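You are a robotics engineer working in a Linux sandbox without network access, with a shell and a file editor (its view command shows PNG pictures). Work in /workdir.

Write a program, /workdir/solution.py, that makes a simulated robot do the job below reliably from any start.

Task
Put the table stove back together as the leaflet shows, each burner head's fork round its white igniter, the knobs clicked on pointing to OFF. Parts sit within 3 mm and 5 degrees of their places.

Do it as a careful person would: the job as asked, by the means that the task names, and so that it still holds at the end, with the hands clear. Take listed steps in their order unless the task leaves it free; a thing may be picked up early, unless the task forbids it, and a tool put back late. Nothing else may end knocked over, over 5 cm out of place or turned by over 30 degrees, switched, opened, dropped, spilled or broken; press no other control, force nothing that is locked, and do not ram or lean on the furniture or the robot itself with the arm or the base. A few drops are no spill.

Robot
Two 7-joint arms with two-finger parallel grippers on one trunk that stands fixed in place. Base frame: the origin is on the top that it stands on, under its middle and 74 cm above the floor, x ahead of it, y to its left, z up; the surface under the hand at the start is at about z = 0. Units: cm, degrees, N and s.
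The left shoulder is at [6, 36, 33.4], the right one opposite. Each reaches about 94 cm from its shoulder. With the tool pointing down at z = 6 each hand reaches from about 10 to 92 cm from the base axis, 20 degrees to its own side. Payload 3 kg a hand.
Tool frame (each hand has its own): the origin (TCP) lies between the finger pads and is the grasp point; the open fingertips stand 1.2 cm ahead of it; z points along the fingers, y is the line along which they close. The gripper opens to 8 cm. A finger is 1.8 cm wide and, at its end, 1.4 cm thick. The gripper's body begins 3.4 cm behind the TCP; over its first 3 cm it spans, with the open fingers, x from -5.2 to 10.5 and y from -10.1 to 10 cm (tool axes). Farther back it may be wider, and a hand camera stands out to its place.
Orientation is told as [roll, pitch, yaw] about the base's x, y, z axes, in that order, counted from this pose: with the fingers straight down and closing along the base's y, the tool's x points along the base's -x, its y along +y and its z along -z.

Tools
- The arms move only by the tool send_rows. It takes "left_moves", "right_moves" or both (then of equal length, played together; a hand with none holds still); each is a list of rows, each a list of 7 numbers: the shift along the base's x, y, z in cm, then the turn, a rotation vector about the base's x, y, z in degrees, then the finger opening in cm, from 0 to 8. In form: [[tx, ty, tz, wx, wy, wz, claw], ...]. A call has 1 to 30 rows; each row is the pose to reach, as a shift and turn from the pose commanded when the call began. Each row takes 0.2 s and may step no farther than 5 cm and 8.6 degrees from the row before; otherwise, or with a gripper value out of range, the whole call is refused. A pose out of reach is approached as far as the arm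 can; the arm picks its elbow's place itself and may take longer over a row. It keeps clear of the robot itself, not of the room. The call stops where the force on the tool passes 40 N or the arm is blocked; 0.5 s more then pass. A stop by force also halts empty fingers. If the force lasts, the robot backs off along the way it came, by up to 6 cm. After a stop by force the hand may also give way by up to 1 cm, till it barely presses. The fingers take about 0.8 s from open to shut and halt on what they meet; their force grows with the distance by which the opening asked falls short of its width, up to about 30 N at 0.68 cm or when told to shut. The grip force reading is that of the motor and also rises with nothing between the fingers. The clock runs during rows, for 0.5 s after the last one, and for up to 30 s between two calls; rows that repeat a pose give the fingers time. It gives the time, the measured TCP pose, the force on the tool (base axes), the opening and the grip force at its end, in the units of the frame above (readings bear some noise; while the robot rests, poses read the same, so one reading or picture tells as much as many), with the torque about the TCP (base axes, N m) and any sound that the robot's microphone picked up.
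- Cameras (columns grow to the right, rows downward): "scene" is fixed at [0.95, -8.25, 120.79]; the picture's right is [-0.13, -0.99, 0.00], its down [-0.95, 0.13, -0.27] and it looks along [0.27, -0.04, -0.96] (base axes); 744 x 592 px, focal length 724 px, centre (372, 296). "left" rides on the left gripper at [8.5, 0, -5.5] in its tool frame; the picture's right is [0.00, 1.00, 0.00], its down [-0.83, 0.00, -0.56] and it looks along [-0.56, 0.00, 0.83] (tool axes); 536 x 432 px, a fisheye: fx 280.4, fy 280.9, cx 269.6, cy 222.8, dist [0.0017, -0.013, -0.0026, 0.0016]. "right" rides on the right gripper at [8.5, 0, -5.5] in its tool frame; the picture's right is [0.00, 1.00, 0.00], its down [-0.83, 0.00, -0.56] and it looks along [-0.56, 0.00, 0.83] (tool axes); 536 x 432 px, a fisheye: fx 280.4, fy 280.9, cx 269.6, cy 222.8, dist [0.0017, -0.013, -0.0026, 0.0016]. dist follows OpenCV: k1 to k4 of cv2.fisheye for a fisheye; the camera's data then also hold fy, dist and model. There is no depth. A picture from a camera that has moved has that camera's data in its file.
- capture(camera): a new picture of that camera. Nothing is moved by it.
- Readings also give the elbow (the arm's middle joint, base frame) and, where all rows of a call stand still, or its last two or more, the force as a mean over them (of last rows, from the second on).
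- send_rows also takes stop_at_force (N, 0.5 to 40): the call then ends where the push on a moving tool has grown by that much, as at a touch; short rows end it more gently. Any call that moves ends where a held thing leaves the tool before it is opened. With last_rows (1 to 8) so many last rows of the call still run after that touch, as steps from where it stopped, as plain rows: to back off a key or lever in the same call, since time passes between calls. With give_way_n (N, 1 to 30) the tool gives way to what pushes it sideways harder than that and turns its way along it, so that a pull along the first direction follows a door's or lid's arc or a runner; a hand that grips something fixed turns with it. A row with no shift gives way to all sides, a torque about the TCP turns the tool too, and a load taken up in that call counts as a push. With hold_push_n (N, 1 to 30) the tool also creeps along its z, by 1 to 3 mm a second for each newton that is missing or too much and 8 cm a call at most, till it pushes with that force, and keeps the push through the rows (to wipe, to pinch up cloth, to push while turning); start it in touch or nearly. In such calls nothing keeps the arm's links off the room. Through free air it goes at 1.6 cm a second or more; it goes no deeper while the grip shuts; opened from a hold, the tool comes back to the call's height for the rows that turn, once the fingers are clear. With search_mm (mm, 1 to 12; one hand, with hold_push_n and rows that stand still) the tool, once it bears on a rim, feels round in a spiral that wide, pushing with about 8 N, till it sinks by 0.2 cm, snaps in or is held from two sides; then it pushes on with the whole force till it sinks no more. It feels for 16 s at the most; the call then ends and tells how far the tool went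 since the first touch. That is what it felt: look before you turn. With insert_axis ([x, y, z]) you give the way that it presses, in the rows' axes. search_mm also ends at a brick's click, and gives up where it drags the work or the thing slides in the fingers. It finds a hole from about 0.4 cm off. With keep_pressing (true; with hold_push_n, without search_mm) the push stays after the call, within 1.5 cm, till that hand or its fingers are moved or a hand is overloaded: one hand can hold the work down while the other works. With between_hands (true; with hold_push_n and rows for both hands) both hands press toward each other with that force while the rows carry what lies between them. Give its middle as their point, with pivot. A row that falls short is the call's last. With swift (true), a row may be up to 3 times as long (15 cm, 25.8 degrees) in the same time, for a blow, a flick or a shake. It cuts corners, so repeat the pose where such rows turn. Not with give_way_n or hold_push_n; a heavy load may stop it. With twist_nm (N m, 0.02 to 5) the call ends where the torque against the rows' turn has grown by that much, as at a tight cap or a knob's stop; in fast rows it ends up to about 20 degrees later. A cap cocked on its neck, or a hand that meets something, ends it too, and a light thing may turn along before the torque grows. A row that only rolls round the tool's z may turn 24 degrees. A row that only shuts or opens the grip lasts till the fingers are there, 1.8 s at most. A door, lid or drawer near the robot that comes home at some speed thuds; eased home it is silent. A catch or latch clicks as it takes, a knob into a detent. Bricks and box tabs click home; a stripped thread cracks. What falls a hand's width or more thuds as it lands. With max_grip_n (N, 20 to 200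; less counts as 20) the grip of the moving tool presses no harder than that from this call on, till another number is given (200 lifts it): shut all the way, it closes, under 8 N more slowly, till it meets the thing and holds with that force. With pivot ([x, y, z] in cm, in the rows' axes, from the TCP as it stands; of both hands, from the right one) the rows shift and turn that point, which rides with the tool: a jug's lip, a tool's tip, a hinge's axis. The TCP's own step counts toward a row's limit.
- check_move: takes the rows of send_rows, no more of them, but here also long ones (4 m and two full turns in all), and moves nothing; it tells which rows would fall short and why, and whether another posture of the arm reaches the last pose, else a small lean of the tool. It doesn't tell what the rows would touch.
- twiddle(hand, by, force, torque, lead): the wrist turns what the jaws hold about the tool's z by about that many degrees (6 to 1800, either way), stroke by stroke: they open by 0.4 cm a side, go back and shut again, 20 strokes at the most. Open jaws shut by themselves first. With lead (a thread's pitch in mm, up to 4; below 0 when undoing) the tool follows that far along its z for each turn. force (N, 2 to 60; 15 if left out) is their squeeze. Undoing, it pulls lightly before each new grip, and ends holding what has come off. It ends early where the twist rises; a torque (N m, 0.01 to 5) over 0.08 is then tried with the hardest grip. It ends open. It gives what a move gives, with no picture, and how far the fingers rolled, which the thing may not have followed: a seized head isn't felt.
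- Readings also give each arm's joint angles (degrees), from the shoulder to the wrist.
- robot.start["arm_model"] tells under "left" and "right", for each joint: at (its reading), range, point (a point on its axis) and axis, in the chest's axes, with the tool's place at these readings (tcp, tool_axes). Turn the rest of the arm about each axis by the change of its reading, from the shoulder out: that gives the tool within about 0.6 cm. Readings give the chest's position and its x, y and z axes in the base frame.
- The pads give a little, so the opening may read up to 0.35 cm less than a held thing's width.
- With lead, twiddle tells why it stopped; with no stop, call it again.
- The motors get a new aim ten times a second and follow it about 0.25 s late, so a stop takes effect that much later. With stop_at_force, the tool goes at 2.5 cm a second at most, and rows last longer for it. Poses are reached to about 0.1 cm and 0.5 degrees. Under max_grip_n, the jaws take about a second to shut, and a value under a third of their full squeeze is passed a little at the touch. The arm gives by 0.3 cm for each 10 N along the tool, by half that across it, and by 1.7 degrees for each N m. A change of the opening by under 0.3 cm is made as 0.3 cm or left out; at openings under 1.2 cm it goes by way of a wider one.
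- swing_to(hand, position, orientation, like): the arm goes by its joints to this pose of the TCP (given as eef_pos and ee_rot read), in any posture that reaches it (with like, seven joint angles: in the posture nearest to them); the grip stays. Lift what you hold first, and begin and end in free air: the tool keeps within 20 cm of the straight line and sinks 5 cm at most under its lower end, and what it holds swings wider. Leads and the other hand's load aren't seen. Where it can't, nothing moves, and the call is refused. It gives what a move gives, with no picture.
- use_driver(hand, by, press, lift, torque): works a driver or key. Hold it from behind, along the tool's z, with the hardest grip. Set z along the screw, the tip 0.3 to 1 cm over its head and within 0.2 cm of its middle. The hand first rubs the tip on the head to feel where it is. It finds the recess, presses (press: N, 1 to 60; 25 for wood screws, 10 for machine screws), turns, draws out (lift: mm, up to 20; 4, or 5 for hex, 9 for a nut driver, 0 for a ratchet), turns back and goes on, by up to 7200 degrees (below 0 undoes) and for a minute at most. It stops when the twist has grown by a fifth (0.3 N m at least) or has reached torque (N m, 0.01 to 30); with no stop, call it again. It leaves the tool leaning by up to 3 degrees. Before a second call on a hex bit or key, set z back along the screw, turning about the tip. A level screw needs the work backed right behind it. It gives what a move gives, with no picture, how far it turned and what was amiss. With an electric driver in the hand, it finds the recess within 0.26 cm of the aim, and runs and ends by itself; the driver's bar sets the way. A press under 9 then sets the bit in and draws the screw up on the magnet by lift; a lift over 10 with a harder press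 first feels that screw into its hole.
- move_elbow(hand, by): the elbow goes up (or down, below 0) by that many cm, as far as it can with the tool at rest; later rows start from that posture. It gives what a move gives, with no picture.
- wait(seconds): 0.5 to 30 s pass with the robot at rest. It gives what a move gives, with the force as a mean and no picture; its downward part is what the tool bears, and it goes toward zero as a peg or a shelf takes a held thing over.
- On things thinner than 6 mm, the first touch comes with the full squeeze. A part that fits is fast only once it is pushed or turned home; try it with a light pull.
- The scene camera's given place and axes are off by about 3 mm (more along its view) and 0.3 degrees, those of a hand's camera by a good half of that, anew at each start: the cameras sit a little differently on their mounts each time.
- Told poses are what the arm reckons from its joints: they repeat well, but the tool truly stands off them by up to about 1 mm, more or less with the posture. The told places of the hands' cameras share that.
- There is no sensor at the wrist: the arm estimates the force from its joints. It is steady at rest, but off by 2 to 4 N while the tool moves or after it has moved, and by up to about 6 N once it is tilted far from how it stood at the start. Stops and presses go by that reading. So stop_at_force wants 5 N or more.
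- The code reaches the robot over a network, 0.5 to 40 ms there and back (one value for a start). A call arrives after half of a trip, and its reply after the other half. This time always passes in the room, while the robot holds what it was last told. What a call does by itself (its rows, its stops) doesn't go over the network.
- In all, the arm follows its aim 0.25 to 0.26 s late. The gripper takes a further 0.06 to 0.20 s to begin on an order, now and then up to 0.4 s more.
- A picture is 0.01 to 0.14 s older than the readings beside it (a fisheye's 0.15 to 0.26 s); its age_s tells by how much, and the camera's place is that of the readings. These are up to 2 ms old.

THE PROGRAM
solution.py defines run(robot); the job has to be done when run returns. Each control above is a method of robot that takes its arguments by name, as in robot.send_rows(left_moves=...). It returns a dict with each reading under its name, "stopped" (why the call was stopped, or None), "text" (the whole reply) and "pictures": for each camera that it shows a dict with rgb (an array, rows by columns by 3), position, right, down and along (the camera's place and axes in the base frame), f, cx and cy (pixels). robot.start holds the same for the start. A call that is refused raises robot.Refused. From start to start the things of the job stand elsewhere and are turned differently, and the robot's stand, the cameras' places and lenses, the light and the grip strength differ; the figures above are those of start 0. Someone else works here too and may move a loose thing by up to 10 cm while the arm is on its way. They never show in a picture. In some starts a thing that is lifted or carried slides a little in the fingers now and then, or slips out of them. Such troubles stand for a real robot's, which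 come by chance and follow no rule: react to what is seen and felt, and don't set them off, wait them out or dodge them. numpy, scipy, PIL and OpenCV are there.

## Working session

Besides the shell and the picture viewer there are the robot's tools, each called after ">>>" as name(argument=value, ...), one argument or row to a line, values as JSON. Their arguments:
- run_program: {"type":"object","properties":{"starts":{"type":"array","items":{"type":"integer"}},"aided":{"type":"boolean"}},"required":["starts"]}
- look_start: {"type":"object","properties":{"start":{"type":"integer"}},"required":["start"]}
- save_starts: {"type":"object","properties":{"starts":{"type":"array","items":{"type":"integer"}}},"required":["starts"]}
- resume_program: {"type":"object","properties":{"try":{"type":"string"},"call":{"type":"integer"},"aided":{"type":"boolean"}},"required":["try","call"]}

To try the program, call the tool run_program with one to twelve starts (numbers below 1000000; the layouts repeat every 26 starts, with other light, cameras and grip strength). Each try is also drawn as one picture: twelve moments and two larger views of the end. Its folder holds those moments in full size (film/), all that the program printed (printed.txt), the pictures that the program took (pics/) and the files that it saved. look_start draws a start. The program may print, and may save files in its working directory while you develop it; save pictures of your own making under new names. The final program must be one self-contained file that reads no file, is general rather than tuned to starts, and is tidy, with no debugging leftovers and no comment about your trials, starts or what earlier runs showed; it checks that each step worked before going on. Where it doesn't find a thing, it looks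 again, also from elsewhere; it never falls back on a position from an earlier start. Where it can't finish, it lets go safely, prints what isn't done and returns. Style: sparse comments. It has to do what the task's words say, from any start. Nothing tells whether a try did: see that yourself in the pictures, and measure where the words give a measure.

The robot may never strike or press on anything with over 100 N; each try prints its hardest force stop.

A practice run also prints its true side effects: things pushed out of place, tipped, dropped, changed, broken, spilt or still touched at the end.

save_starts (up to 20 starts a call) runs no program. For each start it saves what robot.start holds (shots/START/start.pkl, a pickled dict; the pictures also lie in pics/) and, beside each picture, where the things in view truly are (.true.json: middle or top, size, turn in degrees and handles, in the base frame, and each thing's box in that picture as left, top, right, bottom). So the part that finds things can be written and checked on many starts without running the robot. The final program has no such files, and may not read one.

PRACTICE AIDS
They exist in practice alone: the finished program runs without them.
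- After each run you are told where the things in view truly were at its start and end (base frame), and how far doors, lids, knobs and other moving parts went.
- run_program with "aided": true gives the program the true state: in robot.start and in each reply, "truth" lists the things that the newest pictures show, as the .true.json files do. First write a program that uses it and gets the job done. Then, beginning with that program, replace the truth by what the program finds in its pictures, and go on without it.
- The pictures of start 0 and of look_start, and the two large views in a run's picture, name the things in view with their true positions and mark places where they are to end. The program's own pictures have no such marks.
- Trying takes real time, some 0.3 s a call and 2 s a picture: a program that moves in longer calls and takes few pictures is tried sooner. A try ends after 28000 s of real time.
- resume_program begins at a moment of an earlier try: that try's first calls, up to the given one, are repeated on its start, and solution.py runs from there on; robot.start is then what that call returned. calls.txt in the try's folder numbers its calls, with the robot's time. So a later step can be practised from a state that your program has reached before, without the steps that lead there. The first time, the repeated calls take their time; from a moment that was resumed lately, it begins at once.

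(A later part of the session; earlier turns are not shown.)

```bash
cd /workdir/dev && cat p3_arm.py p4_hand.py
```

```text
# ---------------------------------------------------------------- arms and room

UPPER, FORE, CRANK, WRIST, HAND = 31.6, 38.4, 8.25, 8.8, 20.7
PARKED = np.array([0, -35, 0, 125, 0, 90, 0.0])
JOINT_WEIGHT = np.array([1.0, 1.3, 0.8, 1.0, 0.5, 0.6, 0.25])

# Balls (x, y, z, radius) that cover each link of the right arm; the left arm is its mirror image.
FOOT = [(0, 0, -28.5, 8.7), (0, 0, -24.8, 8.7), (0, 0, -21.1, 8.7), (-8, 3, -30, 6.5), (-8, -3, -30, 6.5)]
LINKS = [
    [(0, 0, -16, 5.8), (0, -1, -11, 5.8), (0, -4, -5, 5.8), (0, -7.4, 0, 5.6), (0, -2, 0, 5.6)],
    [(0, 7.4, 0, 5.6), (0, 2, 0, 5.6), (0, 4, 6, 5.8), (0, 1, 12, 5.8), (0, 0, 18, 5.7)],
    [(-8.3, 0, -9, 5.7), (-5, 2, -5, 5.8), (0, 5.6, 0, 5.6), (0, 1, 0, 5.6)],
    [(0, -5.6, 0, 5.6), (-4, -2, 5, 5.8), (-8.3, 0, 10, 5.7)],
    [(0, 0, -23, 5.7), (0, 4, -18, 5), (0, 7.5, -13, 3.5), (0, 8.5, -7, 3.9), (0, 8.3, 0, 4.9), (0, 4, 0, 4.9)],
    [(0, -1, 0, 4.9), (-4.5, 0, 0, 4.8), (-8.8, 0, -4, 4.6), (-8.8, 0, 1, 4.6)],
    [(0, 0, -15, 4.7), (0, 0, -12, 4.6), (0, 7, -12, 3), (0, -7, -12, 3),
     (-3.9, 0, -5.2, 1.6), (-3.9, 0, -7.4, 1.6), (9.1, 0, -6.6, 1.9), (5.5, 0, -8, 1.3)]
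    + [(x, y, -4.7, 1.1) for x in (0.9, -0.9) for y in (9, -9)]
    + [(0, y * far, z, r) for y in np.linspace(-1, 1, 7) for far, z, r in ((7.7, -5.8, 2.45), (7.3, -9, 2.8))],
]
MAST = np.array([(0, 0, 2.5, 5.0), (0, 0, 9.5, 3.4), (-5, 0, 10, 3.5), (-9, 0, 10, 3.5), (-14, 0, 90, 12)]
                + [(3.6 - 0.27 * z, 0, z, 2.8) for z in range(14, 84, 5)])


def finger_balls(gap):
    return np.array([(x, side * (gap / 2 + y), z, r) for side in (1, -1)
                     for x, y, z, r in ((0.3, 0.7, 0, 0.8), (-0.3, 0.7, 0, 0.8), (0, 1.1, -0.9, 1.15), (0, 2, -2.4, 1.4))])


def ball_gaps(a, b):
    """Distances between the surfaces of balls a (..., n, 4) and b (..., m, 4)."""
    p, q = a[..., :3], b[..., :3]
    square = dot(p, p)[..., :, None] + dot(q, q)[..., None, :] - 2 * p @ np.swapaxes(q, -1, -2)
    return np.sqrt(np.maximum(square, 0)) - a[..., :, None, 3] - b[..., None, :, 3]


def outside(*excess):
    """Signed distance from a body, given by how far a point lies beyond each pair of its faces."""
    e = np.stack(np.broadcast_arrays(*excess), -1)
    return norm(np.maximum(e, 0)) + np.minimum(e.max(-1), 0)


class Arm:
    """Kinematics. Postures q are in the right arm's sense of turning; q * sign are the readings."""

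    def __init__(self, start, name):
        model = start["arm_model"][name]
        self.name = name
        self.shoulder = np.add(model["point"][0], start["chest position"])
        self.side = np.sign(self.shoulder[1])
        self.sign = np.where(np.arange(7) % 2, 1.0, np.sign(model["axis"][0][2]))
        limits = np.sort(np.array(model["range"]) * self.sign[:, None], 1)
        self.low, self.high = limits[:, 0] + 2, limits[:, 1] - 2
        self.links = [np.array(link, float) * (1, -self.side, 1, 1) for link in LINKS]
        self.foot = np.array(FOOT, float) + np.append(self.shoulder, 0)

    def chain(self, q):
        turns = [about(2, q[..., 0])]
        for i in range(1, 7):
            turns.append(turns[-1] @ about(2 - i % 2, q[..., i]))
        elbow = self.shoulder + turns[2] @ (CRANK, 0, UPPER)
        wrist = elbow + turns[3] @ (-CRANK, 0, FORE)
        tool = wrist + turns[5] @ (-WRIST, 0, HAND)
        return [self.shoulder + 0 * elbow] * 2 + [elbow, elbow, wrist, wrist, tool], turns

    def tool(self, q):
        places, turns = self.chain(q)
        return frame(places[6], turns[6])

    def balls(self, q, extra):
        places, turns = self.chain(q)
        out = []
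        for place, turn, link in zip(places, turns, self.links[:6] + [np.vstack([self.links[6], extra])]):
            p = place[..., None, :] + link[:, :3] @ np.swapaxes(turn, -1, -2)
            out.append(np.concatenate([p, np.broadcast_to(link[:, 3:], p.shape[:-1] + (1,))], -1))
        return np.concatenate(out, -2)

    def postures(self, pose, step=2.0):
        """All postures that reach a pose, the last joint being stepped through its range."""
        def angle(a, b, axis):
            return np.arctan2(dot(np.cross(a, b), axis), dot(a, b))

        last = np.arange(self.low[6] + 0.01, self.high[6], step)
        sixth = pose[:3, :3] @ about(2, -last)
        z, axis6 = pose[:3, 2], sixth[:, :, 1]
        d = pose[:3, 3] - HAND * z + WRIST * sixth[:, :, 0] - self.shoulder
        l1, l2 = np.hypot(UPPER, CRANK), np.hypot(FORE, CRANK)
        found = []
        with np.errstate(invalid="ignore", divide="ignore"):
            bend = (np.arccos((dot(d, d) - l1 ** 2 - l2 ** 2) / (2 * l1 * l2))
                    + np.arctan2(CRANK, UPPER) + np.arctan2(CRANK, FORE))[:, None]
            rise = np.arctan2(CRANK + FORE * np.sin(bend) - CRANK * np.cos(bend),
                              UPPER + FORE * np.cos(bend) + CRANK * np.sin(bend))
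            d = unit(d)
            across = axis6 - dot(axis6, d)[:, None] * d
            c = (dot(axis6, d) / norm(across))[:, None] / np.tan(bend - rise)
            for way in (1, -1):
                n = c * unit(across) + way * np.sqrt(1 - c * c) * np.cross(d, unit(across))
                upper = np.cos(rise) * d + np.sin(rise) * n
                fore = np.cos(bend - rise) * d - np.sin(bend - rise) * n
                axis4 = np.cross(n, d)
                for lean in (1, -1):
                    first = np.arctan2(lean * upper[:, 1], lean * upper[:, 0])
                    axis2 = np.stack([-np.sin(first), np.cos(first), 0 * first], 1)
                    found.append(np.degrees(np.stack(
                        [first, lean * np.arccos(upper[:, 2]), angle(axis2, axis4, upper), bend[:, 0],
                         angle(axis4, axis6, fore), angle(fore, z, axis6), np.radians(last)], 1)))
            q = np.concatenate(found)
            return q[((q > self.low) & (q < self.high)).all(1)]

    def awkwardness(self, q):
        slack = np.minimum(q - self.low, self.high - q)
        return (((np.maximum(0, 1 - slack / (12, 12, 12, 5, 12, 12, 15))) ** 2).sum(-1) * 2
                + (q[..., 2] / 60) ** 2 + np.abs(q[..., 4]) / 90 + (np.maximum(0, 50 - q[..., 3]) / 12) ** 2)


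class Space:
    """What one arm, with its fingers and its load, has to keep clear of."""
    SELF, WALL, THING = 2.0, 0.8, 0.3
    ROOMY = (1.7, 1.7, 1.2, 1.2, 1.2)

    def __init__(self, arm, others, wall, stove, leaflet, posts, extra):
        self.arm, self.wall, self.stove, self.leaflet, self.extra = arm, wall, stove, leaflet, extra
        self.others = np.vstack([MAST, others])
        self.posts = np.array(list(posts) + [(0, 0, 1, 0)], float)
        self.ends = np.cumsum([len(link) for link in arm.links])

    def clearances(self, q):
        """Room to spare from the own shoulder, the rest of the robot, the walls, the stove and the parts."""
        balls = self.arm.balls(q, self.extra)
        moving, hand = balls[..., self.ends[0]:, :], balls[..., self.ends[3] + 2:, :]
        body = balls[..., self.ends[3] + 2:self.ends[6], :]
        own = np.minimum(ball_gaps(hand, balls[..., :self.ends[1], :]).min((-1, -2)),
                         ball_gaps(hand, self.arm.foot).min((-1, -2)))
        robot = ball_gaps(moving, self.others).min((-1, -2))
        x, y, z, r = np.moveaxis(moving, -1, 0)
        back = np.inf if self.leaflet is None else self.leaflet[0, 3] + 19.5
        walls = (np.minimum(y - self.wall, back - x) - r).min(-1)
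        x, y, z, r = np.moveaxis(hand, -1, 0)
        posts = outside(np.hypot(x[..., None] - self.posts[:, 0], y[..., None] - self.posts[:, 1]) - self.posts[:, 2],
                        z[..., None] - self.posts[:, 3])
        mast_plate = outside(x - 7.3, abs(y) - 2.6, abs(z - 9.7) - 0.95)
        things = np.minimum((np.minimum(posts.min(-1), mast_plate) - r).min(-1), (body[..., 2] - body[..., 3]).min(-1))
        if self.stove is None:
            stove = (z - r - 18).min(-1)
        else:
            x, y, z = np.moveaxis(apply(inverse(self.stove), hand[..., :3]), -1, 0)
            box = outside(abs(x) - STOVE_X, abs(y) - STOVE_Y, z - TOP)
            x, y, z = np.moveaxis(apply(inverse(self.leaflet), hand[..., :3]), -1, 0)
            leaflet = outside((0.51 * z - x - 0.8) / 1.12, abs(y) - 21.8, z - 27)
            stove = (np.minimum(box, leaflet) - r).min(-1)
        return np.stack([own - self.SELF, robot - self.SELF, walls - self.WALL, stove - self.THING,
                         things - self.THING], -1)

    def cost(self, q):
        room = self.clearances(q)
        tight = np.maximum(0, 1 - room / (2.5, 2.5, 2.5, 1.2, 1.2)) ** 2 @ (14, 14, 2, 2, 2)
        return np.where(room.min(-1) > 0, self.arm.awkwardness(q) + tight, np.inf)

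    def reach(self, poses, near=None):
        """The best run of like postures through neighbouring poses, and its cost."""
        runs, total = None, 0.0
        for pose in poses[::-1]:
            q = self.arm.postures(pose)
            if not len(q):
                return None, np.inf
            if runs is None:
                awkward = self.arm.awkwardness(q)
                q = q[awkward < awkward.min() + 8]
                runs = q[::len(q) // 60 + 1, None]
            else:
                jump = norm((runs[:, :1] - q) * JOINT_WEIGHT)
                runs = np.concatenate([q[jump.argmin(1), None], runs], 1)
                total = total + np.where(jump.min(1) < 30, (jump.min(1) / 30) ** 2, np.inf)
            total = total + self.cost(runs[:, 0]) / len(poses)
            runs, total = runs[np.isfinite(total)], total[np.isfinite(total)]
            if not len(runs):
                return None, np.inf
        if near is not None:
            total = total + norm((runs[:, 0] - near) * JOINT_WEIGHT) / 60
        return runs[total.argmin()], total.min()

    def passable(self, a, b, least, lean, floor):
        q = np.linspace(a, b, int(np.abs(b - a).max() / 1.5) + 2)
        places, turns = self.arm.chain(q)
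        height = places[6][:, 2]
        return ((self.clearances(q) > least).all() and -turns[6][:, 2, 2].max() > np.cos(np.radians(lean))
                and height.min() > max(floor, height[[0, -1]].min() - 3) and height.max() < height[[0, -1]].max() + 4)

    def relax(self, path, cruise):
        """Pull a path taut, clear of everything, with the tool upright and near the cruising height."""
        def faults(q):
            places, turns = self.arm.chain(q)
            high = places[6][..., 2:] - cruise[:, None]
            return np.concatenate([np.maximum(0, 2.5 - self.clearances(q)) * 12, turns[6][..., :2, 2] * 45,
                                   np.minimum(0.8 * high, 4 * high)], -1)

        def energy(p):
            return (faults(p[1:-1]) ** 2).sum() + ((np.diff(p, axis=0) * JOINT_WEIGHT) ** 2).sum()

        n = len(path) - 2
        spring = np.kron(2 * np.eye(n) - np.eye(n, k=1) - np.eye(n, k=-1), np.diag(JOINT_WEIGHT ** 2))
        damping, best = 0.3, energy(path)
        for _ in range(30):
            f = faults(path[1:-1] + np.vstack([np.zeros(7), 0.2 * np.eye(7)])[:, None])
            slope = np.moveaxis(f[1:] - f[0], 0, 1) / 0.2
            pull = (slope @ f[0][..., None])[..., 0] - np.diff(path, 2, axis=0) * JOINT_WEIGHT ** 2
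            stiff = spring.copy()
            for i in range(n):
                stiff[7 * i:7 * i + 7, 7 * i:7 * i + 7] += slope[i] @ slope[i].T
            trial = path.copy()
            trial[1:-1] -= np.linalg.solve(stiff + damping * np.eye(7 * n), pull.ravel()).reshape(n, 7)
            trial[1:-1] = np.clip(trial[1:-1], self.arm.low, self.arm.high)
            now = energy(trial)
            if 0 <= best - now < 0.002 * best:
                break
            path, best, damping = (trial, now, damping / 2) if now < best else (path, best, damping * 5 + 0.1)
        return path

    def route(self, a, b, lean):
        """Postures to swing through from a to b, or None."""
        ends = self.clearances(np.array([a, b])).min(0)
        tools = [self.arm.tool(a), self.arm.tool(b)]
        lean += max(tilt_of(t @ DOWN) for t in tools)
        roomy, least = np.minimum(ends - 0.3, self.ROOMY), np.minimum(ends - 0.3, 0)
        floor = min(t[2, 3] for t in tools)
        floor -= 3 if floor > 12 else 0.5
        if self.passable(a, b, roomy, lean, floor):
            return [b]
        chance = np.random.default_rng(0)
        n = int(np.clip(np.abs((b - a) * JOINT_WEIGHT).max() / 5, 8, 22))
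        for attempt in range(10):
            via = (a + b) / 2 + chance.normal(size=7) * min(attempt, 4) * (8, 8, 8, 8, 15, 10, 20)
            via = np.clip(via, self.arm.low, self.arm.high)
            path = np.vstack([np.linspace(a, via, n // 2 + 1), np.linspace(via, b, n // 2 + 1)[1:]])
            cruise = np.linspace(tools[0][2, 3], tools[1][2, 3], len(path))[1:-1] + min(attempt, 4) * 1.5
            path = self.relax(path, cruise)
            allowed = lean + 3 * attempt
            if all(self.passable(p, q, least, allowed, floor) for p, q in zip(path, path[1:])):
                stops, i, room = [], 0, self.clearances(path)
                while i < len(path) - 1:
                    i = next((j for j in range(len(path) - 1, i + 1, -1) if self.passable(
                        path[i], path[j], (room[i:j + 1].min(0) - 0.3).clip(least, self.ROOMY), allowed, floor)), i + 1)
                    stops.append(path[i])
                return stops
        return None


class Hand:
    """One arm with its gripper and camera. hold is the pose of the load in the tool's frame."""

    def __init__(self, job, name):
        self.job, self.robot, self.name = job, job.robot, name
        self.arm = Arm(job.robot.start, name)
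        self.claw, self.load, self.grip, self.hold = min(8.0, self.gap), None, None, None
        self.mount = inverse(self.pose) @ camera_pose(job.robot.start["pictures"][name])

    def reading(self, what):
        return np.array(self.job.reply[self.name + "_" + what], float)

    @property
    def pose(self):
        turn = Rotation.from_euler("xyz", self.reading("ee_rot"), degrees=True)
        return frame(self.reading("eef_pos"), turn.as_matrix()) @ DOWN

    @property
    def q(self):
        return self.reading("joint angles") * self.arm.sign

    @property
    def gap(self):
        return float(self.reading("finger_gap"))

    @property
    def parked(self):
        return np.abs(self.q - PARKED).max() < 6

    def call(self, control, **arguments):
        try:
            self.job.reply = getattr(self.robot, control)(**arguments)
        except self.robot.Refused as reason:
            raise Refusal(f"the {self.name} arm refused a move: {reason}")
        stopped = self.job.reply["stopped"]
        if self.load and stopped and "left the tool" in stopped:
            raise Slip(f"the {self.load.name} slipped out of the fingers")
        return stopped

    def swing(self, q, halvings=4):
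        """Go to a posture by the joints. A swing that is refused is halved, a short one is made by rows."""
        tool = self.arm.tool(q)
        turn = Rotation.from_matrix((tool @ DOWN)[:3, :3]).as_euler("xyz", degrees=True)
        try:
            stopped = self.call("swing_to", hand=self.name, position=tool[:3, 3].tolist(), orientation=turn.tolist(),
                                like=(q * self.arm.sign).tolist())
        except Refusal:
            if np.abs(q - self.q).max() > 25 and halvings:
                for stop in ((self.q + q) / 2, q):
                    self.swing(stop, halvings - 1)
                return
            stopped = self.move(tool, 2)
        if stopped or norm((self.pose - tool)[:3, 3]) > 1.5:
            raise Trouble(f"the {self.name} arm was stopped on its way")

    def move(self, target, step=1.0, **options):
        """Go straight to a pose; tells why the move was stopped, if it was."""
        now = self.pose
        change = np.concatenate([target[:3, 3] - now[:3, 3], turn_vector(target @ inverse(now))])
        n = int(min(30, max(norm(change[:3]) / step, norm(change[3:]) / 4) + 1))
        return self.send([change * (i + 1) / n for i in range(n)], **options)

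    def send(self, steps, **options):
        rows = [[*map(float, step), self.claw] for step in steps]
        return self.call("send_rows", **{self.name + "_moves": rows}, **options)

    def fingers(self, opening):
        self.claw = float(opening)
        self.send(np.zeros((3, 6)))

    def look(self):
        self.call("wait", seconds=0.5)
        return View(self.robot.capture(camera=self.name)["pictures"][self.name], self)
```

```bash
cd /workdir/dev && cat p5_job.py
```

```text
# ---------------------------------------------------------------- the job

CRUISE = 13.5
HOVERS = [(0, CRUISE), (7, CRUISE), (3, 8), (0, 0)]
LEANS = [(0,), (12, -12), (22, -24), (-36, 6, -6), (-46, 33, -3, 3)]
LOOKOUTS = [(56, -6), (56, -38), (30, -38), (28, -4), (30, 36), (56, 36)]
ELSEWHERE = [(0, 0), (-7, 7), (6, -3)]
RESTS_ON = {"crown": "head", "cap": "crown", "ring": "support"}


class Job:
    def __init__(self, robot):
        self.robot, self.reply = robot, robot.start
        self.hands = [Hand(self, "right"), Hand(self, "left")]
        self.parts = stove_parts()
        self.stove, self.leaflet, self.wall = None, None, -52.0

    # ---- moving about

    def other(self, hand):
        return self.hands[hand is self.hands[0]]

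    def space(self, hand, skip=(), opening=None):
        """The room as it is now or, given an opening, as it will be for that hand with the other one parked."""
        other, extra = self.other(hand), finger_balls(opening or hand.gap)
        if hand.load and not opening:
            balls = hand.load.balls()
            extra = np.vstack([extra, np.column_stack([apply(hand.hold, balls[:, :3]), balls[:, 3]])])
        posts = [p.post() for p in self.parts if p.pose is not None and p is not hand.load and p not in skip]
        if self.stove is not None:
            posts += [(*apply(self.stove, pin.middle)[:2], pin.outer, pin.top) for pin in JETS + IGNITERS
                      if not any(norm(p.seat[:2, 3] - pin.middle[:2]) < 4 for p in skip)]
        others = np.vstack([other.arm.balls(PARKED if opening else other.q, finger_balls(8)), other.arm.foot])
        return Space(hand.arm, others, self.wall, self.stove, self.leaflet, posts, extra)

    def travel(self, hand, q, skip=()):
        if np.abs(q - hand.q).max() < 0.3:
            return
        stops = self.space(hand, skip).route(hand.q, q, 12 if hand.load else 30)
        if stops is None:
            raise Trouble(f"there is no free way for the {hand.name} arm")
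        for stop in stops:
            hand.swing(stop)

    def park(self, hand):
        if not hand.parked:
            self.travel(hand, PARKED)

    def look_from(self, hand, pose):
        self.park(self.other(hand))
        if hand.claw < 8:
            hand.fingers(8)
        run, _ = self.space(hand).reach([pose], hand.q)
        if run is not None:
            self.travel(hand, run[0])
        return hand.look()

    # ---- looking

    def screens(self, *but):
        things = [(BODY, self.stove), (SHEET, self.leaflet @ SHEET_LEAN)]
        return things + self.fittings(*but)

    def fittings(self, *but):
        return [(p.shape, p.pose) for p in self.parts if p.fitted and p not in but]

    def overview(self, dx, dy):
        return [self.look_from(self.hands[y > 0], hand_pose(x + dx, y + dy, 34, 0, -20)) for x, y in LOOKOUTS]

    def look_round(self, place, height):
        """Pictures of a place from up to three sides."""
        sides = []
        for aside, hand in product((0, 7), self.hands):
            near = place + aside * unit(self.stove[:2, 3] - (14, 0) - place)
            poses = [flat(*near, height + aside / 2, yaw) @ hand_pose(-2, 0, 0) for yaw in range(0, 360, 30)]
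            poses = [pose for pose in poses if self.space(hand, (), 8).reach([pose])[1] < 12]
            sides.append((min(len(poses), 8) - aside / 2 + 0.5 * (not hand.parked), hand, poses))
        _, hand, poses = max(sides, key=lambda option: option[0])
        return [self.look_from(hand, pose) for pose in poses[::-(-len(poses) // 3) or 1]] or [hand.look()]

    def explore(self):
        """Find the stove, the room round it and the parts, and align both cameras on the stove."""
        for hand in self.hands:
            self.park(hand)
        for shift in ELSEWHERE:
            views = self.overview(*shift)
            stove, score = find_stove(views[::3], flat(40, -5), (16, 26, 20))
            if score > 0.45:
                break
        else:
            raise Trouble("the stove is not to be seen")
        self.stove, self.leaflet = stove, find_leaflet(views, stove)
        for hand in self.hands[::-1]:
            side = hand.arm.side
            for rise in (0, 3):
                close = [self.look_from(hand, self.stove @ hand_pose(x, side * y, z + rise, side * yaw))
                         for x, y, z, yaw in ((-3, 0, 24, 0), (2, 4, 17, -90), (2, -4, 17, 90))]
                stove, score = align_camera(hand, close, self.stove)
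                if score > 0.5:
                    self.stove = stove
                    break
            else:
                raise Trouble(f"the {hand.name} camera does not show the stove clearly")
        self.take_stock(views)
        places = [p.pose[1, 3] - p.radius - 1 for p in self.parts if p.pose is not None]
        self.wall = find_wall(views[1:3], min(places + [-48]))

    def take_stock(self, views):
        loose = [p for p in self.parts if not p.fitted]
        found = find_parts(views, loose, self.screens())
        for part in loose:
            part.pose = found[part][0] if part in found else None

    def seek(self, part):
        for shift in ELSEWHERE:
            views = self.overview(*shift)
            stove, score = find_stove(views[::3], self.stove, (11, 11, 16))
            if score > 0.45 and apart(stove, self.stove) > 1:
                self.shift_stove(stove)
            self.take_stock(views)
            if part.pose is not None:
                return
        raise Trouble(f"the {part.name} is not to be seen")

    def shift_stove(self, pose):
        for part in self.parts:
            if part.fitted:
                part.pose = pose @ inverse(self.stove) @ part.pose
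        self.stove = pose

    def locate(self, hand, part, close):
        """Look at a part that is about to be taken; tells whether it lies as it was thought to."""
        view, before, screens = hand.look(), part.pose, self.screens(part)
        if not close and Trace(view, part.shape, before, screens).share < 0.4:
            return True
        if tilt_of(before) > 2:
            pose, score = settle(view, part, before, (0.15, 0.15, 0.1, 2, 2, 2), screens)
        elif close:
            start = search(view, part.shape, before, 0.4, screens)
            pose, score = refine([view], part.shape, before, (0.1, 0.1, 0, 0, 0, 1.5), screens, start)
        else:
            pose, score = match(view, part, before, 1.8, screens)
        if score < 0.3:
            part.pose = None
            raise Trouble(f"the {part.name} is no longer where it was")
        part.pose = pose
        return apart(pose, before) < 1 and abs(wrap(yaw_of(pose) - yaw_of(before))) < 12

    def inspect(self, hand, view):
        """See how the load sits in the fingers."""
        pose, score = settle(view, hand.load, view.tool, (0.35, 0.08, 0.3, 4, 12, 4), tail=hand.hold)
        if score < 0.42:
            raise Trouble(f"the {hand.load.name} does not show in the fingers")
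        hand.hold = inverse(view.tool) @ pose

    def sight_stove(self, view, screens):
        start = search(view, STOVE, self.stove, 0.6, screens)
        pose, score = refine([view], STOVE, self.stove, (0.12, 0.12, 0, 0, 0, 0.12), screens, start)
        if score < 0.3:
            raise Trouble("the stove is not where it was")
        self.shift_stove(pose)

    def sight(self, hand, view):
        """See where the load belongs: on the stove, but centred on what it will rest on."""
        part, held = hand.load, [(hand.load.shape, view.tool @ hand.hold)]
        self.sight_stove(view, self.fittings() + held)
        seat = self.stove @ part.seat
        for base in self.stack(part.seat):
            if base.kind == RESTS_ON.get(part.kind):
                pose, score = refine([view], base.shape, base.pose, (0.08, 0.08, 0, 0, 0, 1), self.fittings(base) + held)
                base.pose = pose if score > 0.4 else base.pose
                seat[:2, 3] += 0.75 * (base.pose - seat)[:2, 3]
        return seat

    def verify(self, part, view):
        """See whether a part that has been let go sits in its place."""
        self.sight_stove(view, self.fittings(part) + [(part.shape, part.pose)])
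        seat = self.stove @ part.seat
        seat = seat @ flat(0, 0, 0, yaw_of(part.pose) - yaw_of(seat) - self.twist(part, part.pose))
        pose, score = settle(view, part, seat, (0.2, 0.2, 0.15, 4, 4, 3), self.fittings(part))
        off = inverse(seat) @ pose
        play = 10 if part.kind in ("pan", "head") else 4.5  # once they are down, the igniter holds these in line
        part.fitted = (score > 0.33 and apart(pose, seat) < 0.26 and off[2, 3] < 0.2 and tilt_of(pose) < 4
                       and abs(self.twist(part, pose)) < play)
        if not part.fitted:
            part.pose = pose if score > 0.33 else None
            raise Trouble(f"the {part.name} does not sit right")
        part.pose = flat(*pose[:2, 3], seat[2, 3], yaw_of(pose))

    def twist(self, part, pose):
        return wrap(yaw_of(pose) - yaw_of(self.stove @ part.seat), part.period) if part.period else 0

    # ---- planning

    def stack(self, place):
        """The fitted parts at a place on the stove."""
        return [p for p in self.parts if p.fitted and apart(p.seat, place) < 3]

    def around(self, part):
        """The part and what it lies on or against."""
        x, y, radius, _ = part.post()
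        posts = {p: p.post() for p in self.parts if p.pose is not None}
        return [p for p, post in posts.items() if np.hypot(post[0] - x, post[1] - y) < post[2] + radius - 0.3]

    def gets_at(self, part, grip, lean, around):
        """Whether the open fingers can come straight down on a part."""
        points = apply(part.pose @ grip.tool(lean), corners(gripper_shape(grip.opening - 0.5)[1:]))
        things = [(p.shape, p.pose) for p in around] + [(STOVE + SPINDLES, self.stove)]
        return points[:, 2].min() > -0.05 and not blocked(points, points + 9 * UP, things, -0.08).any()

    def pick_poses(self, part, tool, ahead=0, height=CRUISE):
        down = part.pose @ tool
        above = part.post()[3] + 0.7 + TIP - down[2, 3]
        return [flat(ahead, 0, max(height - part.pose[2, 3], 6.5)) @ down, raised(down, max(above, 1.5)), down]

    def pick_run(self, hand, part, grip, lean):
        """The postures that bring the fingers down to a part, and their cost."""
        around = self.around(part)
        if not self.gets_at(part, grip, lean, around):
            return None, np.inf
        space = self.space(hand, around, grip.opening)
        for i, hover in enumerate(HOVERS if part.pose[0, 3] < 28 else HOVERS[:1]):
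            run, cost = space.reach(self.pick_poses(part, grip.tool(lean), *hover), hand.q)
            if run is not None:
                break
        return run, cost + 2 * i

    def place_poses(self, part, seat, tool):
        down = seat @ tool
        aside = unit((seat - down)[:2, 3]) * (part.radius + 1.5) * (part.kind == "pan")
        return [flat(*aside, 6.5) @ down, raised(down, 2.6), down]

    def place_run(self, hand, part, grip, tool, near=None):
        """The best turn of the part about its seat, the postures that bring it there, and their cost."""
        space = self.space(hand, [part] + self.stack(part.seat), grip.opening)
        if part.period:
            yaws = np.arange(0, 360, part.period)
        else:
            yaws = np.arange(0, 360, 90 if part.kind == "ring" else 30) - yaw_of(tool @ DOWN)
        options = [(yaw, *space.reach(self.place_poses(part, self.stove @ part.seat @ flat(0, 0, 0, yaw), tool), near))
                   for yaw in yaws]
        return min(options, key=lambda option: option[2])

    def plan(self, part, failed):
        """The hand, grip and lean that suit both where the part lies and where it belongs."""
        best, least, grips = None, np.inf, part.grips + part.righting_grips()
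        for level, leans in enumerate(LEANS):
            for hand, lean in product(self.hands, leans):
                placing = {}
                for grip in grips:
                    down = part.pose @ grip.tool(lean)
                    cost = grip.drawback + 1.5 * level + 0.5 * hand.parked
                    tried = [pose for by, pose in failed if by is hand and apart(pose, down) < 5]
                    cost += len(tried) + 5 ** sum(norm(turn_vector(inverse(pose) @ down)) < 25 for pose in tried) - 1
                    if cost < least and grip.drawback >= DETOUR:
                        cost += self.release(hand, part, grip.tool(lean))[0] / 4
                    if cost < least:
                        cost += self.pick_run(hand, part, grip, lean)[1]
                    if cost < least and grip.drawback < DETOUR:
                        key = grip.site, grip.angle % (part.period or 1)
                        if key not in placing:
                            placing[key] = self.place_run(hand, part, grip, grip.tool(lean))[2]
                        cost += min(placing[key], DETOUR)
                    if cost < least:
                        best, least = (hand, grip, lean), cost
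            if least < 7 + level:
                break
        if best is None:
            raise Trouble(f"there is no way to grip the {part.name}")
        return best

    def release(self, hand, part, tool):
        """The cost of the best pose to let a part go in, and that pose: upright, or tipped so that it falls upright."""
        balls, options = hand.arm.links[6], [(np.inf, np.eye(4))]
        for tip in range(-75, 76, 5):
            pose = nudge(np.append((0, 0, 0), tip * tool[:3, 1]))
            rest, clear = -part.bottom(pose), 0.6 - (apply(pose @ tool, balls[:, :3])[:, 2] - balls[:, 3]).min()
            if tilt_of(pose @ tool @ DOWN) < 89:
                options.append(((tip / 20) ** 4 + 10 * max(0, clear - rest), raised(pose, max(rest, clear))))
        return min(options, key=lambda option: option[0])

    def free_spots(self, part):
        """Places on the table with room for a part and the gripper, the best first."""
        spots = grid((20, 2), (44, 2)) + (38, 0)
        x, y, _ = apply(inverse(self.stove), np.pad(spots, ((0, 0), (0, 1)))).T
        posts = np.array([p.post() for p in self.parts if p.pose is not None and p is not part]
                         + [(0, 0, 10, 0)] + [(*hand.arm.shoulder[:2], 14, 0) for hand in self.hands])
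        room = np.minimum((norm(spots[:, None] - posts[:, :2]) - posts[:, 2]).min(1), spots[:, 1] - self.wall - 5)
        room = np.minimum(room, outside(-x - STOVE_X, abs(y) - STOVE_Y - 3) - 1) - part.radius
        order = np.argsort(0.08 * norm(spots - self.stove[:2, 3]) + 0.04 * norm(spots - part.pose[:2, 3]) - room.clip(max=8))
        return spots[order[room[order] > 0.5]]

    # ---- handling

    def pick(self, part, hand, grip, lean):
        """Take a part up; gives False if it lies otherwise than was planned for."""
        tool, skip = grip.tool(lean), self.around(part)
        self.park(self.other(hand))
        hand.fingers(grip.opening)
        for close in (False, True):
            run, _ = self.pick_run(hand, part, grip, lean)
            if run is None:
                raise Trouble(f"the {part.name} is out of reach")
            if not close or np.abs(run[0] - hand.q).max() > 8:
                self.travel(hand, run[0])
            if close:
                self.travel(hand, run[1], skip)
            if not self.locate(hand, part, close):
                return False
        hover, above, down = self.pick_poses(part, tool)
        hand.move(above)
        touched = hand.move(down, 0.3, stop_at_force=8)
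        if norm((hand.pose - down)[:3, 3]) > 0.3:
            raise Trouble(f"the fingers did not get down to the {part.name}")
        if touched:
            hand.move(raised(hand.pose, 0.08))
        hand.fingers(0)
        if abs(hand.gap + 0.15 - grip.width) > 0.45:
            hand.fingers(grip.opening)
            raise Trouble(f"the fingers missed the {part.name}")
        hand.load, hand.grip, hand.hold = part, grip, inverse(hand.pose) @ part.pose
        if hand.move(raised(hand.pose, 3), 0.5):
            raise Trouble(f"the {part.name} did not come up")
        self.travel(hand, run[0], skip)
        self.inspect(hand, hand.look())
        if tilt_of(hand.pose @ hand.hold) > tilt_of(part.pose) + 20:
            raise Trouble(f"the {part.name} hangs askew")
        return True

    def let_go(self, hand, opening):
        part, hand.load = hand.load, None
        part.pose = hand.pose @ hand.hold
        hand.fingers(opening)
        hand.move(raised(hand.pose, 7), 1.2)

    def lower(self, hand, down):
        """Lower the load till it touches; tells how far above the pose down the hand stays."""
        hand.move(raised(down, -0.5), 0.15, stop_at_force=6)
        return hand.pose[2, 3] - down[2, 3]

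    def click(self, hand, down, high):
        """Push a knob home on its spindle; tells whether it clicked."""
        heard = self.reply["text"]
        if high > 0.5:
            hand.send(np.zeros((3, 6)), hold_push_n=14, search_mm=3, insert_axis=[0, 0, -1])
            heard += self.reply["text"]
        for force in (20, 30):
            if "snap" not in heard and hand.pose[2, 3] - down[2, 3] < 0.5:
                hand.move(raised(hand.pose, -1.6), 0.1, stop_at_force=force)
                heard += self.reply["text"]
        return "snap" in heard

    def place(self, hand, part):
        skip = self.stack(part.seat)
        for _ in range(3):
            yaw, run, _ = self.place_run(hand, part, hand.grip, inverse(hand.hold), hand.q)
            if run is None or hand.grip.drawback >= DETOUR:
                raise Trouble(f"the {part.name} has to be taken another way")
            self.travel(hand, run[0])
            view = hand.look()
            self.inspect(hand, view)
            seat, hold = self.sight(hand, view) @ flat(0, 0, 0, yaw), hand.hold
            hand.move(raised(seat, 2.6) @ inverse(hold), 1.5)
            self.inspect(hand, hand.look())
            down = seat @ inverse(hand.hold)
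            hand.move(raised(down, 2.4))
            high = self.lower(hand, down)
            if self.click(hand, down, high) if part.kind == "knob" else high < 0.3:
                self.let_go(hand, max(1.6, hand.grip.width + 0.8))
                return self.verify(part, hand.look())
            hand.move(raised(down, 4))
            self.inspect(hand, hand.look())
        raise Trouble(f"the {part.name} does not go home")

    def set_down(self, hand):
        """Put the load on a free place on the table."""
        part, space = hand.load, self.space(hand, [hand.load], hand.grip.opening)
        pose = self.release(hand, part, inverse(hand.hold))[1]
        for limit, spot in product((8, 20), self.free_spots(part)[:120:4]):
            downs = [flat(*spot, 0, yaw) @ pose @ inverse(hand.hold) for yaw in range(0, 360, 30)]
            runs = [space.reach([raised(down, CRUISE), raised(down, 4), down], hand.q) for down in downs]
            (run, cost), down = min(zip(runs, downs), key=lambda option: option[0][1])
            if cost < limit:
                self.travel(hand, run[0])
                self.travel(hand, run[1])
                hand.move(raised(down, -0.3), 0.3, stop_at_force=6)
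                self.let_go(hand, hand.grip.opening)
                if tilt_of(pose) > 12 or part.bottom(part.pose) > 1:
                    part.pose, part.fell = None, part.post()[:2]
                else:
                    part.pose = flat(*part.pose[:2, 3], 0, yaw_of(part.pose))
                return
        raise Trouble(f"there is no room to put the {part.name} down")

    def recover(self, slipped):
        """Get both hands empty and clear of the things."""
        for hand in self.hands:
            try:
                if hand.pose[2, 3] < CRUISE + 1:
                    hand.move(raised(hand.pose, CRUISE + 1.5 - hand.pose[2, 3]))
                if hand.load and not slipped:
                    self.set_down(hand)
            except Slip:
                slipped = True
            if hand.load and slipped:
                hand.load.pose, hand.load = None, None

    def fit(self, part):
        failed = []
        for _ in range(9):
            if part.pose is None:
                self.seek(part)
            try:
                hand, grip, lean = self.plan(part, failed)
                failed.append((hand, part.pose @ grip.tool(lean)))
                if self.pick(part, hand, grip, lean):
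                    return self.place(hand, part)
                failed.pop()
            except Trouble as trouble:
                print(f"Trying again: {trouble}.")
                self.recover(isinstance(trouble, Slip))
        raise Trouble(f"the {part.name} could not be fitted")

    def assemble(self):
        try:
            self.explore()
            for part in self.parts:
                self.fit(part)
        except Trouble as trouble:
            print(f"Stopping: {trouble}.")
        for hand in self.hands:
            try:
                self.park(hand)
            except Trouble as trouble:
                print(f"Not parked: {trouble}.")
        left = [part.name for part in self.parts if not part.fitted]
        print("Not done: " + ", ".join(left) + "." if left else "The stove is together.")


def run(robot):
    Job(robot).assemble()
```

```bash
cd /workdir/dev && cat dbg.py; echo ------; cat inj1.py; echo ------; cat vis.py; echo -----; cat /tmp/w2.py; echo -----; cat ed.py; echo ----; cat logs.py; echo; cat stats.py; ls ../runs | tail -30
```

```text
# ======== development trace (not part of the final program)
import pickle, time, traceback, builtins
LOG, TRACE, SHORT, STATE = [], open('trace.txt', 'w'), [], dict(truth=[], job=None, tag='', part=None)
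np.set_printoptions(precision=2, suppress=True, linewidth=200)
def note(*a):
    builtins.print('%6.1f' % STATE['job'].reply['t'], *a, file=TRACE, flush=True)
def print(*a):
    note('>>', *a); SHORT.append('%d ' % STATE['job'].reply['t'] + ' '.join(map(str, a)).replace('Trying again: the ', ''))
def truth_pose(t):
    p = flat(t['centre'][0], t['centre'][1], t['foot_top_z'][0], t['yaw'] + 90)
    return p @ flat(-0.75 * ('table stove' in t['name']), 0)
def versus(part, pose):
    if pose is None: return 'none'
    c = apply(pose, (0.65 * (part.kind == 'head'), 0, part.height / 2))
    T = [t for t in STATE['truth'] if t['name'] == part.name]
    if not T: return 'at %s tilt %.0f' % (c, tilt_of(pose))
    t = min(T, key=lambda t: norm(c - t['centre']))
    return 'err %s yaw %.1f tilt %.1f/%s true %s' % (c - t['centre'], wrap(yaw_of(pose) - t['yaw'] - 90, part.period) if part.period else 0, tilt_of(pose), t['tilt'], t['centre'])
def look(self):
    self.call('wait', seconds=0.5)
    r = self.robot.capture(camera=self.name); pic = dict(r['pictures'][self.name]); v = View(pic, self)
    STATE['truth'] = r.get('truth', []); job = self.job
    pic['png'] = cv2.imencode('.png', pic.pop('rgb'))[1]; v.index = len(LOG)
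    LOG.append(dict(tag=[f.name for f in traceback.extract_stack()[-3:-1]], part=STATE['part'], cam=self.name, pic=pic, truth=STATE['truth'], tool=self.pose, gap=self.gap,
                    t=job.reply['t'], hold=self.hold if self.load else None, mount=self.mount, stove=job.stove, leaflet=job.leaflet, wall=job.wall,
                    parts=[(p.pose, p.fitted) for p in job.parts], q=self.q))
    return v
Hand.look = look
def spy(owner, name, after):
    f = getattr(owner, name) if owner else globals()[name]
    def g(*a, **k):
        t = time.process_time(); r = f(*a, **k); after(r, time.process_time() - t, *a, **k); return r
    setattr(owner, name, g) if owner else globals().__setitem__(name, g)
_call = Hand.call
def call(self, control, **a):
    try:
        return _call(self, control, **a)
    except Refusal as e:
        note('   REFUSED', control, str(e)[:200], self.q.round(), np.round(a.get('like', [0]) * self.arm.sign)); SHORT.append('refused'); raise
    finally:
        r = self.job.reply; s = r['stopped']
        extra = [l for l in r['text'].split('\n') if not l.startswith(('t:', 'left_', 'right_', 'chest', 'head pan', 'truth', 'stopped')) and 'joints allow' not in l]
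        if s or extra: note('    ', control, self.name, self.pose[:3, 3], 'F', r[self.name + '_ft_force'], 'gap', self.gap, '|', s and s.split('): ')[-1][:70], '|', str(extra)[:300])
Hand.call = call
def caller(): return traceback.extract_stack()[-4].name
spy(None, 'settle', lambda r, dt, v, part, *a, **k: note('  #%d' % v.index, caller(), part.name, '%.2f' % r[1], versus(part, r[0]), 'gap', v.hand.gap))
spy(None, 'match', lambda r, dt, v, part, *a, **k: caller() == 'locate' and note('  #%d' % v.index, 'match', part.name, '%.2f' % r[1], versus(part, r[0])))
def after_refine(r, dt, views, shape, pose, *a, **k):
    if caller() in ('locate', 'sight', 'sight_stove'): d = inverse(pose) @ r[0]; note('  #%d' % views[0].index, caller(), '%.2f' % r[1], 'moved', d[:2, 3], '%.2f' % yaw_of(d))
spy(None, 'refine', after_refine)
spy(None, 'find_stove', lambda r, dt, *a: note('stove', r[0][:2, 3], '%.1f score %.2f cpu %.1f' % (yaw_of(r[0]), r[1], dt)))
spy(None, 'align_camera', lambda r, dt, h, *a: note('align', h.name, r[0][:2, 3], '%.2f score %.2f' % (yaw_of(r[0]), r[1]), h.mount[:3, 3]))
spy(None, 'find_wall', lambda r, dt, *a: note('wall', r, 'leaflet', STATE['job'].leaflet[:2, 3]))
spy(None, 'find_parts', lambda r, dt, *a: note('parts cpu %.0f' % dt, [(p.name[0] + p.kind, v[0][:2, 3].round().tolist(), round(float(v[1]), 2)) for p, v in r.items()]))
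def after_plan(r, dt, job, part, failed):
    STATE['part'] = part.name; note('PLAN', part.name, part.pose[:3, 3], r[0].name, r[1].angle, np.array(r[1].site), r[2], 'cpu %.1f' % dt)
spy(Job, 'plan', after_plan)
spy(Job, 'lower', lambda r, dt, *a: note('  high %.2f' % r))
spy(Job, 'verify', lambda r, dt, job, part, v: note('FITTED', part.name, (inverse(job.stove @ part.seat) @ part.pose)[:2, 3], '%.1f' % job.twist(part, part.pose)))
def run(robot):
    job = STATE['job'] = Job(robot)
    try:
        job.assemble()
    except Exception:
        note(traceback.format_exc()); SHORT.append('CRASH ' + traceback.format_exc()[-400:])
    finally:
        pickle.dump(LOG, open('log.pkl', 'wb'))
        builtins.print(' | '.join(SHORT)[:900])
------

# ======== data collection: drop parts on purpose
def true_centre(part, near):
    T = [t for t in STATE['truth'] if t['name'] == part.name]
    return min(T, key=lambda t: norm(np.array(t['centre'][:2]) - near)) if T else None
FLIP = frame(turn=about(1, 180))
def drop(job, part, rng):
    small = part.rim.outer < 3.5
    mode = rng.choice(['stove', 'stove', 'edge', 'part', 'flip', 'flip', 'tumble'] if small else ['stove', 'edge', 'part'])
    global LEANS
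    keep = LEANS
    if mode == 'flip':
        LEANS = [(33,), (22,)]
        grips, part.grips = part.grips, [Grip(g.angle, g.site, g.width) for g in part.grips if g.site[:2] == (0, 0) and g.site[2] < 0.3]
    try:
        hand, grip, lean = job.plan(part, [])
    finally:
        LEANS = keep
        if mode == 'flip': part.grips = grips
    if not job.pick(part, hand, grip, lean): return
    if mode == 'flip':
        pose = job.release(hand, types.SimpleNamespace(bottom=lambda p: part.bottom(p @ FLIP)), FLIP @ inverse(hand.hold))[1] @ FLIP
        job.release = lambda *a: (0, pose)
        try: job.set_down(hand)
        finally: del job.release
        at = np.array(part.fell)
    else:
        for _ in range(60):
            if mode == 'stove': at = apply(job.stove, (rng.uniform(-9, 7), rng.uniform(-17, 17), 0))[:2]
            elif mode == 'edge': at = apply(job.stove, [(-11 + rng.uniform(-2, 1), rng.uniform(-17, 17), 0), (rng.uniform(-9, 7), rng.choice([-1, 1]) * (19 + rng.uniform(-1, 2)), 0)][rng.integers(2)])[:2]
            elif mode == 'part':
                o = rng.choice([p for p in job.parts if p.pose is not None and p is not part]); at = o.pose[:2, 3] + rng.normal(size=2) * 0.5 * max(o.radius, part.radius)
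            else: at = job.free_spots(part)[rng.integers(20)]
            pose = flat(*at, CRUISE, rng.uniform(0, 360)) @ nudge(np.append((0, 0, 0), inverse(hand.hold)[:3, 1] * (rng.uniform(-80, 80) if mode == 'tumble' else 0)))
            run, cost = job.space(hand).reach([pose @ inverse(hand.hold)], hand.q)
            if cost < 6: break
        job.travel(hand, run[0]); hand.load = None; hand.fingers(8); hand.call('wait', seconds=1)
    part.pose = None; part.fell = at
    STATE['part'] = ('far', part.name, mode, at)
    job.look_round(at, 22)
    t = true_centre(part, at); note('DROP', mode, part.name, at, t); SHORT.append('%s %s %s' % (mode, part.name[0] + part.kind, t and (t['tilt'], t['centre'][2])))
    if t:
        part.pose = flat(*t['centre'][:2], t['foot_top_z'][1] - part.height)
        STATE['part'] = ('near', part.name, mode, at)
        job.look_round(np.array(t['centre'][:2]), max(t['foot_top_z'][1] + 8, 14 * (t['centre'][2] > 5)))
import types
def assemble(job):
    job.explore(); rng = np.random.default_rng(int(abs(job.robot.start['pictures']['scene']['position'][0]) * 1e4))
    k = rng.choice([0, 2, 4, 6, 8])
    for part in job.parts[:k]: job.fit(part)
    for part in rng.permutation(job.parts[k:]):
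        try:
            if part.pose is None: job.seek(part)
            drop(job, part, rng)
        except Trouble as e:
            print(str(e)); job.recover(isinstance(e, Slip))
Job.assemble = assemble
------
import sys,types,time; sys.path.insert(0,'/workdir/dev')
for f in ('p1_base','p1v_vision','p2_parts','p2f_find'): exec(compile(open(f'/workdir/dev/{f}.py').read(),f'/workdir/dev/{f}.py','exec'))
from logs import load
from mont import mont
import cam,pickle
np.set_printoptions(precision=2,suppress=True,linewidth=200)
MOUNTS=pickle.load(open('/workdir/dev/bundle.pkl','rb'))[1]
_a=np.radians(34.21); NOM=frame((8.5,0,-5.5),np.array([[0,1,0],[-np.cos(_a),0,-np.sin(_a)],[-np.sin(_a),0,np.cos(_a)]]).T)
PARTS={p.name:p for p in stove_parts()}
def truth_pose(t):
    p = flat(t['centre'][0], t['centre'][1], t['foot_top_z'][0], t['yaw'] + 90)
    if 'head' in t['name']: p = p @ flat(-0.65, 0)
    if 'table stove' in t['name']: p = p @ flat(-0.75, 0)
    if 'leaflet' in t['name']: p = p @ flat(-9.65, 0)
    return p
def mkview(e,run=None):
    m=e.get('mount',NOM) if (run,e['cam']) not in MOUNTS else NOM@nudge(MOUNTS[run,e['cam']])
    return View(e['pic'],types.SimpleNamespace(pose=e['tool'],gap=e['gap'],mount=m))
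def draw(view,shape,pose,screens=(),size=300):
    t=Trace(view,shape,pose,screens); rel=inverse(view.camera)@pose; px,n=t.lines(rel)
    if not len(px): return np.zeros((size,size,3),np.uint8)
    lo,hi=px.min(0)-8,px.max(0)+8; c=(lo+hi)/2; k=size/(hi-lo).max()
    M=np.array([[-k,0,size/2+k*c[0]],[0,-k,size/2+k*c[1]]])
    im=(cv2.warpAffine(view.image,M,(size,size),flags=cv2.INTER_CUBIC).clip(0,1)**.6*255).astype(np.uint8)
    for p,w in zip(px,t.weight):
        q=M@np.append(p,1); cv2.circle(im,(int(q[0]*16),int(q[1]*16)),12,(0,255,0) if w>.5 else (255,0,255),-1,cv2.LINE_AA,4)
    return im
def tnear(e,name,p=None):
    c=[t for t in e['truth'] if t['name']==name]
    p=e['tool'][:3,3] if p is None else p
    return min(c,key=lambda t:norm(np.array(t['centre'])-p)) if c else None
def things(L):
    seen={}
    for e in L:
        for t in e['truth']: seen[(t['name'],round(t['centre'][0]),round(t['centre'][1]))]=t
    return list(seen.values())
RUNS=['009_start2']+['010_start%d'%s for s in (4,6,8,9,10,11)]
-----
exec(open('/workdir/dev/vis.py').read())
def crop(v,c,r,size=200):
    p=v.project(np.array([c]))[0]; k=size/(2*r*v.scale(np.array(c)))
    M=np.array([[-k,0,size/2+k*p[0]],[0,-k,size/2+k*p[1]]])
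    return (cv2.warpAffine(v.image,M,(size,size),flags=cv2.INTER_CUBIC).clip(0,1)**.6*255).astype(np.uint8)
def cases(*runs):
    for run in runs:
        L=load(run); G={}
        for e in L:
            if isinstance(e['part'],tuple) and 'look_from' in e['tag']: G.setdefault((e['part'][1],e['part'][2],tuple(e['part'][3])),{}).setdefault(e['part'][0],[]).append(e)
        for (name,mode,at),g in G.items():
            if 'near' in g:
                g['near']=g['near'][:3]; t=tnear(g['near'][0],name,np.append(at,3))
                if t: yield run,name,mode,np.array(at),g['far'],g['near'],t
RUNS=['019_start%d'%s for s in (2,4,6,8)]
if __name__=='__main__':
    ims=[];lab=[]
    for run,name,mode,at,far,near,t in cases(*RUNS):
        ims.append(crop(mkview(near[0]),t['centre'],PARTS[name].radius+1.5)); lab.append(f"{len(lab)} {name.split()[-1]} {t['tilt']} n{len(far)}{len(near)} d{norm(t['centre'][:2]-at):.0f}")
    mont(ims,7,'/tmp/m.png',labels=lab)
-----
def sub(f,*pairs):
    f='/workdir/dev/'+f; s=open(f).read()
    for a,b in zip(pairs[::2],pairs[1::2]):
        assert s.count(a)==1,(f,a,s.count(a)); s=s.replace(a,b)
    open(f,'w').write(s)
def between(f,a,b,new):
    f='/workdir/dev/'+f; s=open(f).read(); i=s.index(a); j=s.index(b,i) if b else len(s)
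    open(f,'w').write(s[:i]+new+s[j:])
----
import pickle,cv2,numpy as np,glob
def load(run):
    d=glob.glob(f'/workdir/runs/*{run}*')
    assert len(d)==1,d
    L=pickle.load(open(d[0]+'/log.pkl','rb'))
    for e in L:
        if 'png' in e.get('pic',{}): e['pic']['rgb']=cv2.imdecode(e['pic'].pop('png'),1)
    return L

import re,sys,glob,collections,numpy as np
np.set_printoptions(precision=2,suppress=True,linewidth=200)
D=collections.defaultdict(list); big=[]
for f in sum([sorted(glob.glob(f'/workdir/runs/{p}*/trace.txt')) for p in sys.argv[1:]],[]):
    for l in open(f):
        m=re.search(r'#(\d+) (inspect|verify|match|locate) (.*?) (\d\.\d\d) err \[(.*?)\] yaw (\S+) tilt (\S+)/(\S+)',l)
        if m:
            e=np.array(m[5].split(),float); row=[float(m[4]),np.hypot(*e[:2]),abs(e[2]),abs(float(m[6])),abs(float(m[7])-float(m[8]))]
            D[m[2],m[3]].append(row)
            if row[1]>.17 or row[2]>.2 or row[3]>3 or row[4]>3.5: big.append(f.split('/')[3]+' '+l.strip()[:120])
for k in sorted(D):
    a=np.array(D[k]); print(k,len(a),'score min/med %.2f %.2f'%(a[:,0].min(),np.median(a[:,0])),'med',np.median(a[:,1:],0),'p90',np.percentile(a[:,1:],90,axis=0))
print('\n'.join(big[:int(60)]))
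014_start31
014_start33
014_start37
014_start39
014_start41
014_start43
014_start44
014_start45
014_start46
014_start47
014_start50
015_start39
016_start55
016_start57
016_start59
016_start63
016_start65
016_start67
016_start69
016_start70
016_start71
016_start72
016_start73
016_start76
017_start0
018_start0
019_start2
019_start4
019_start6
019_start8
```

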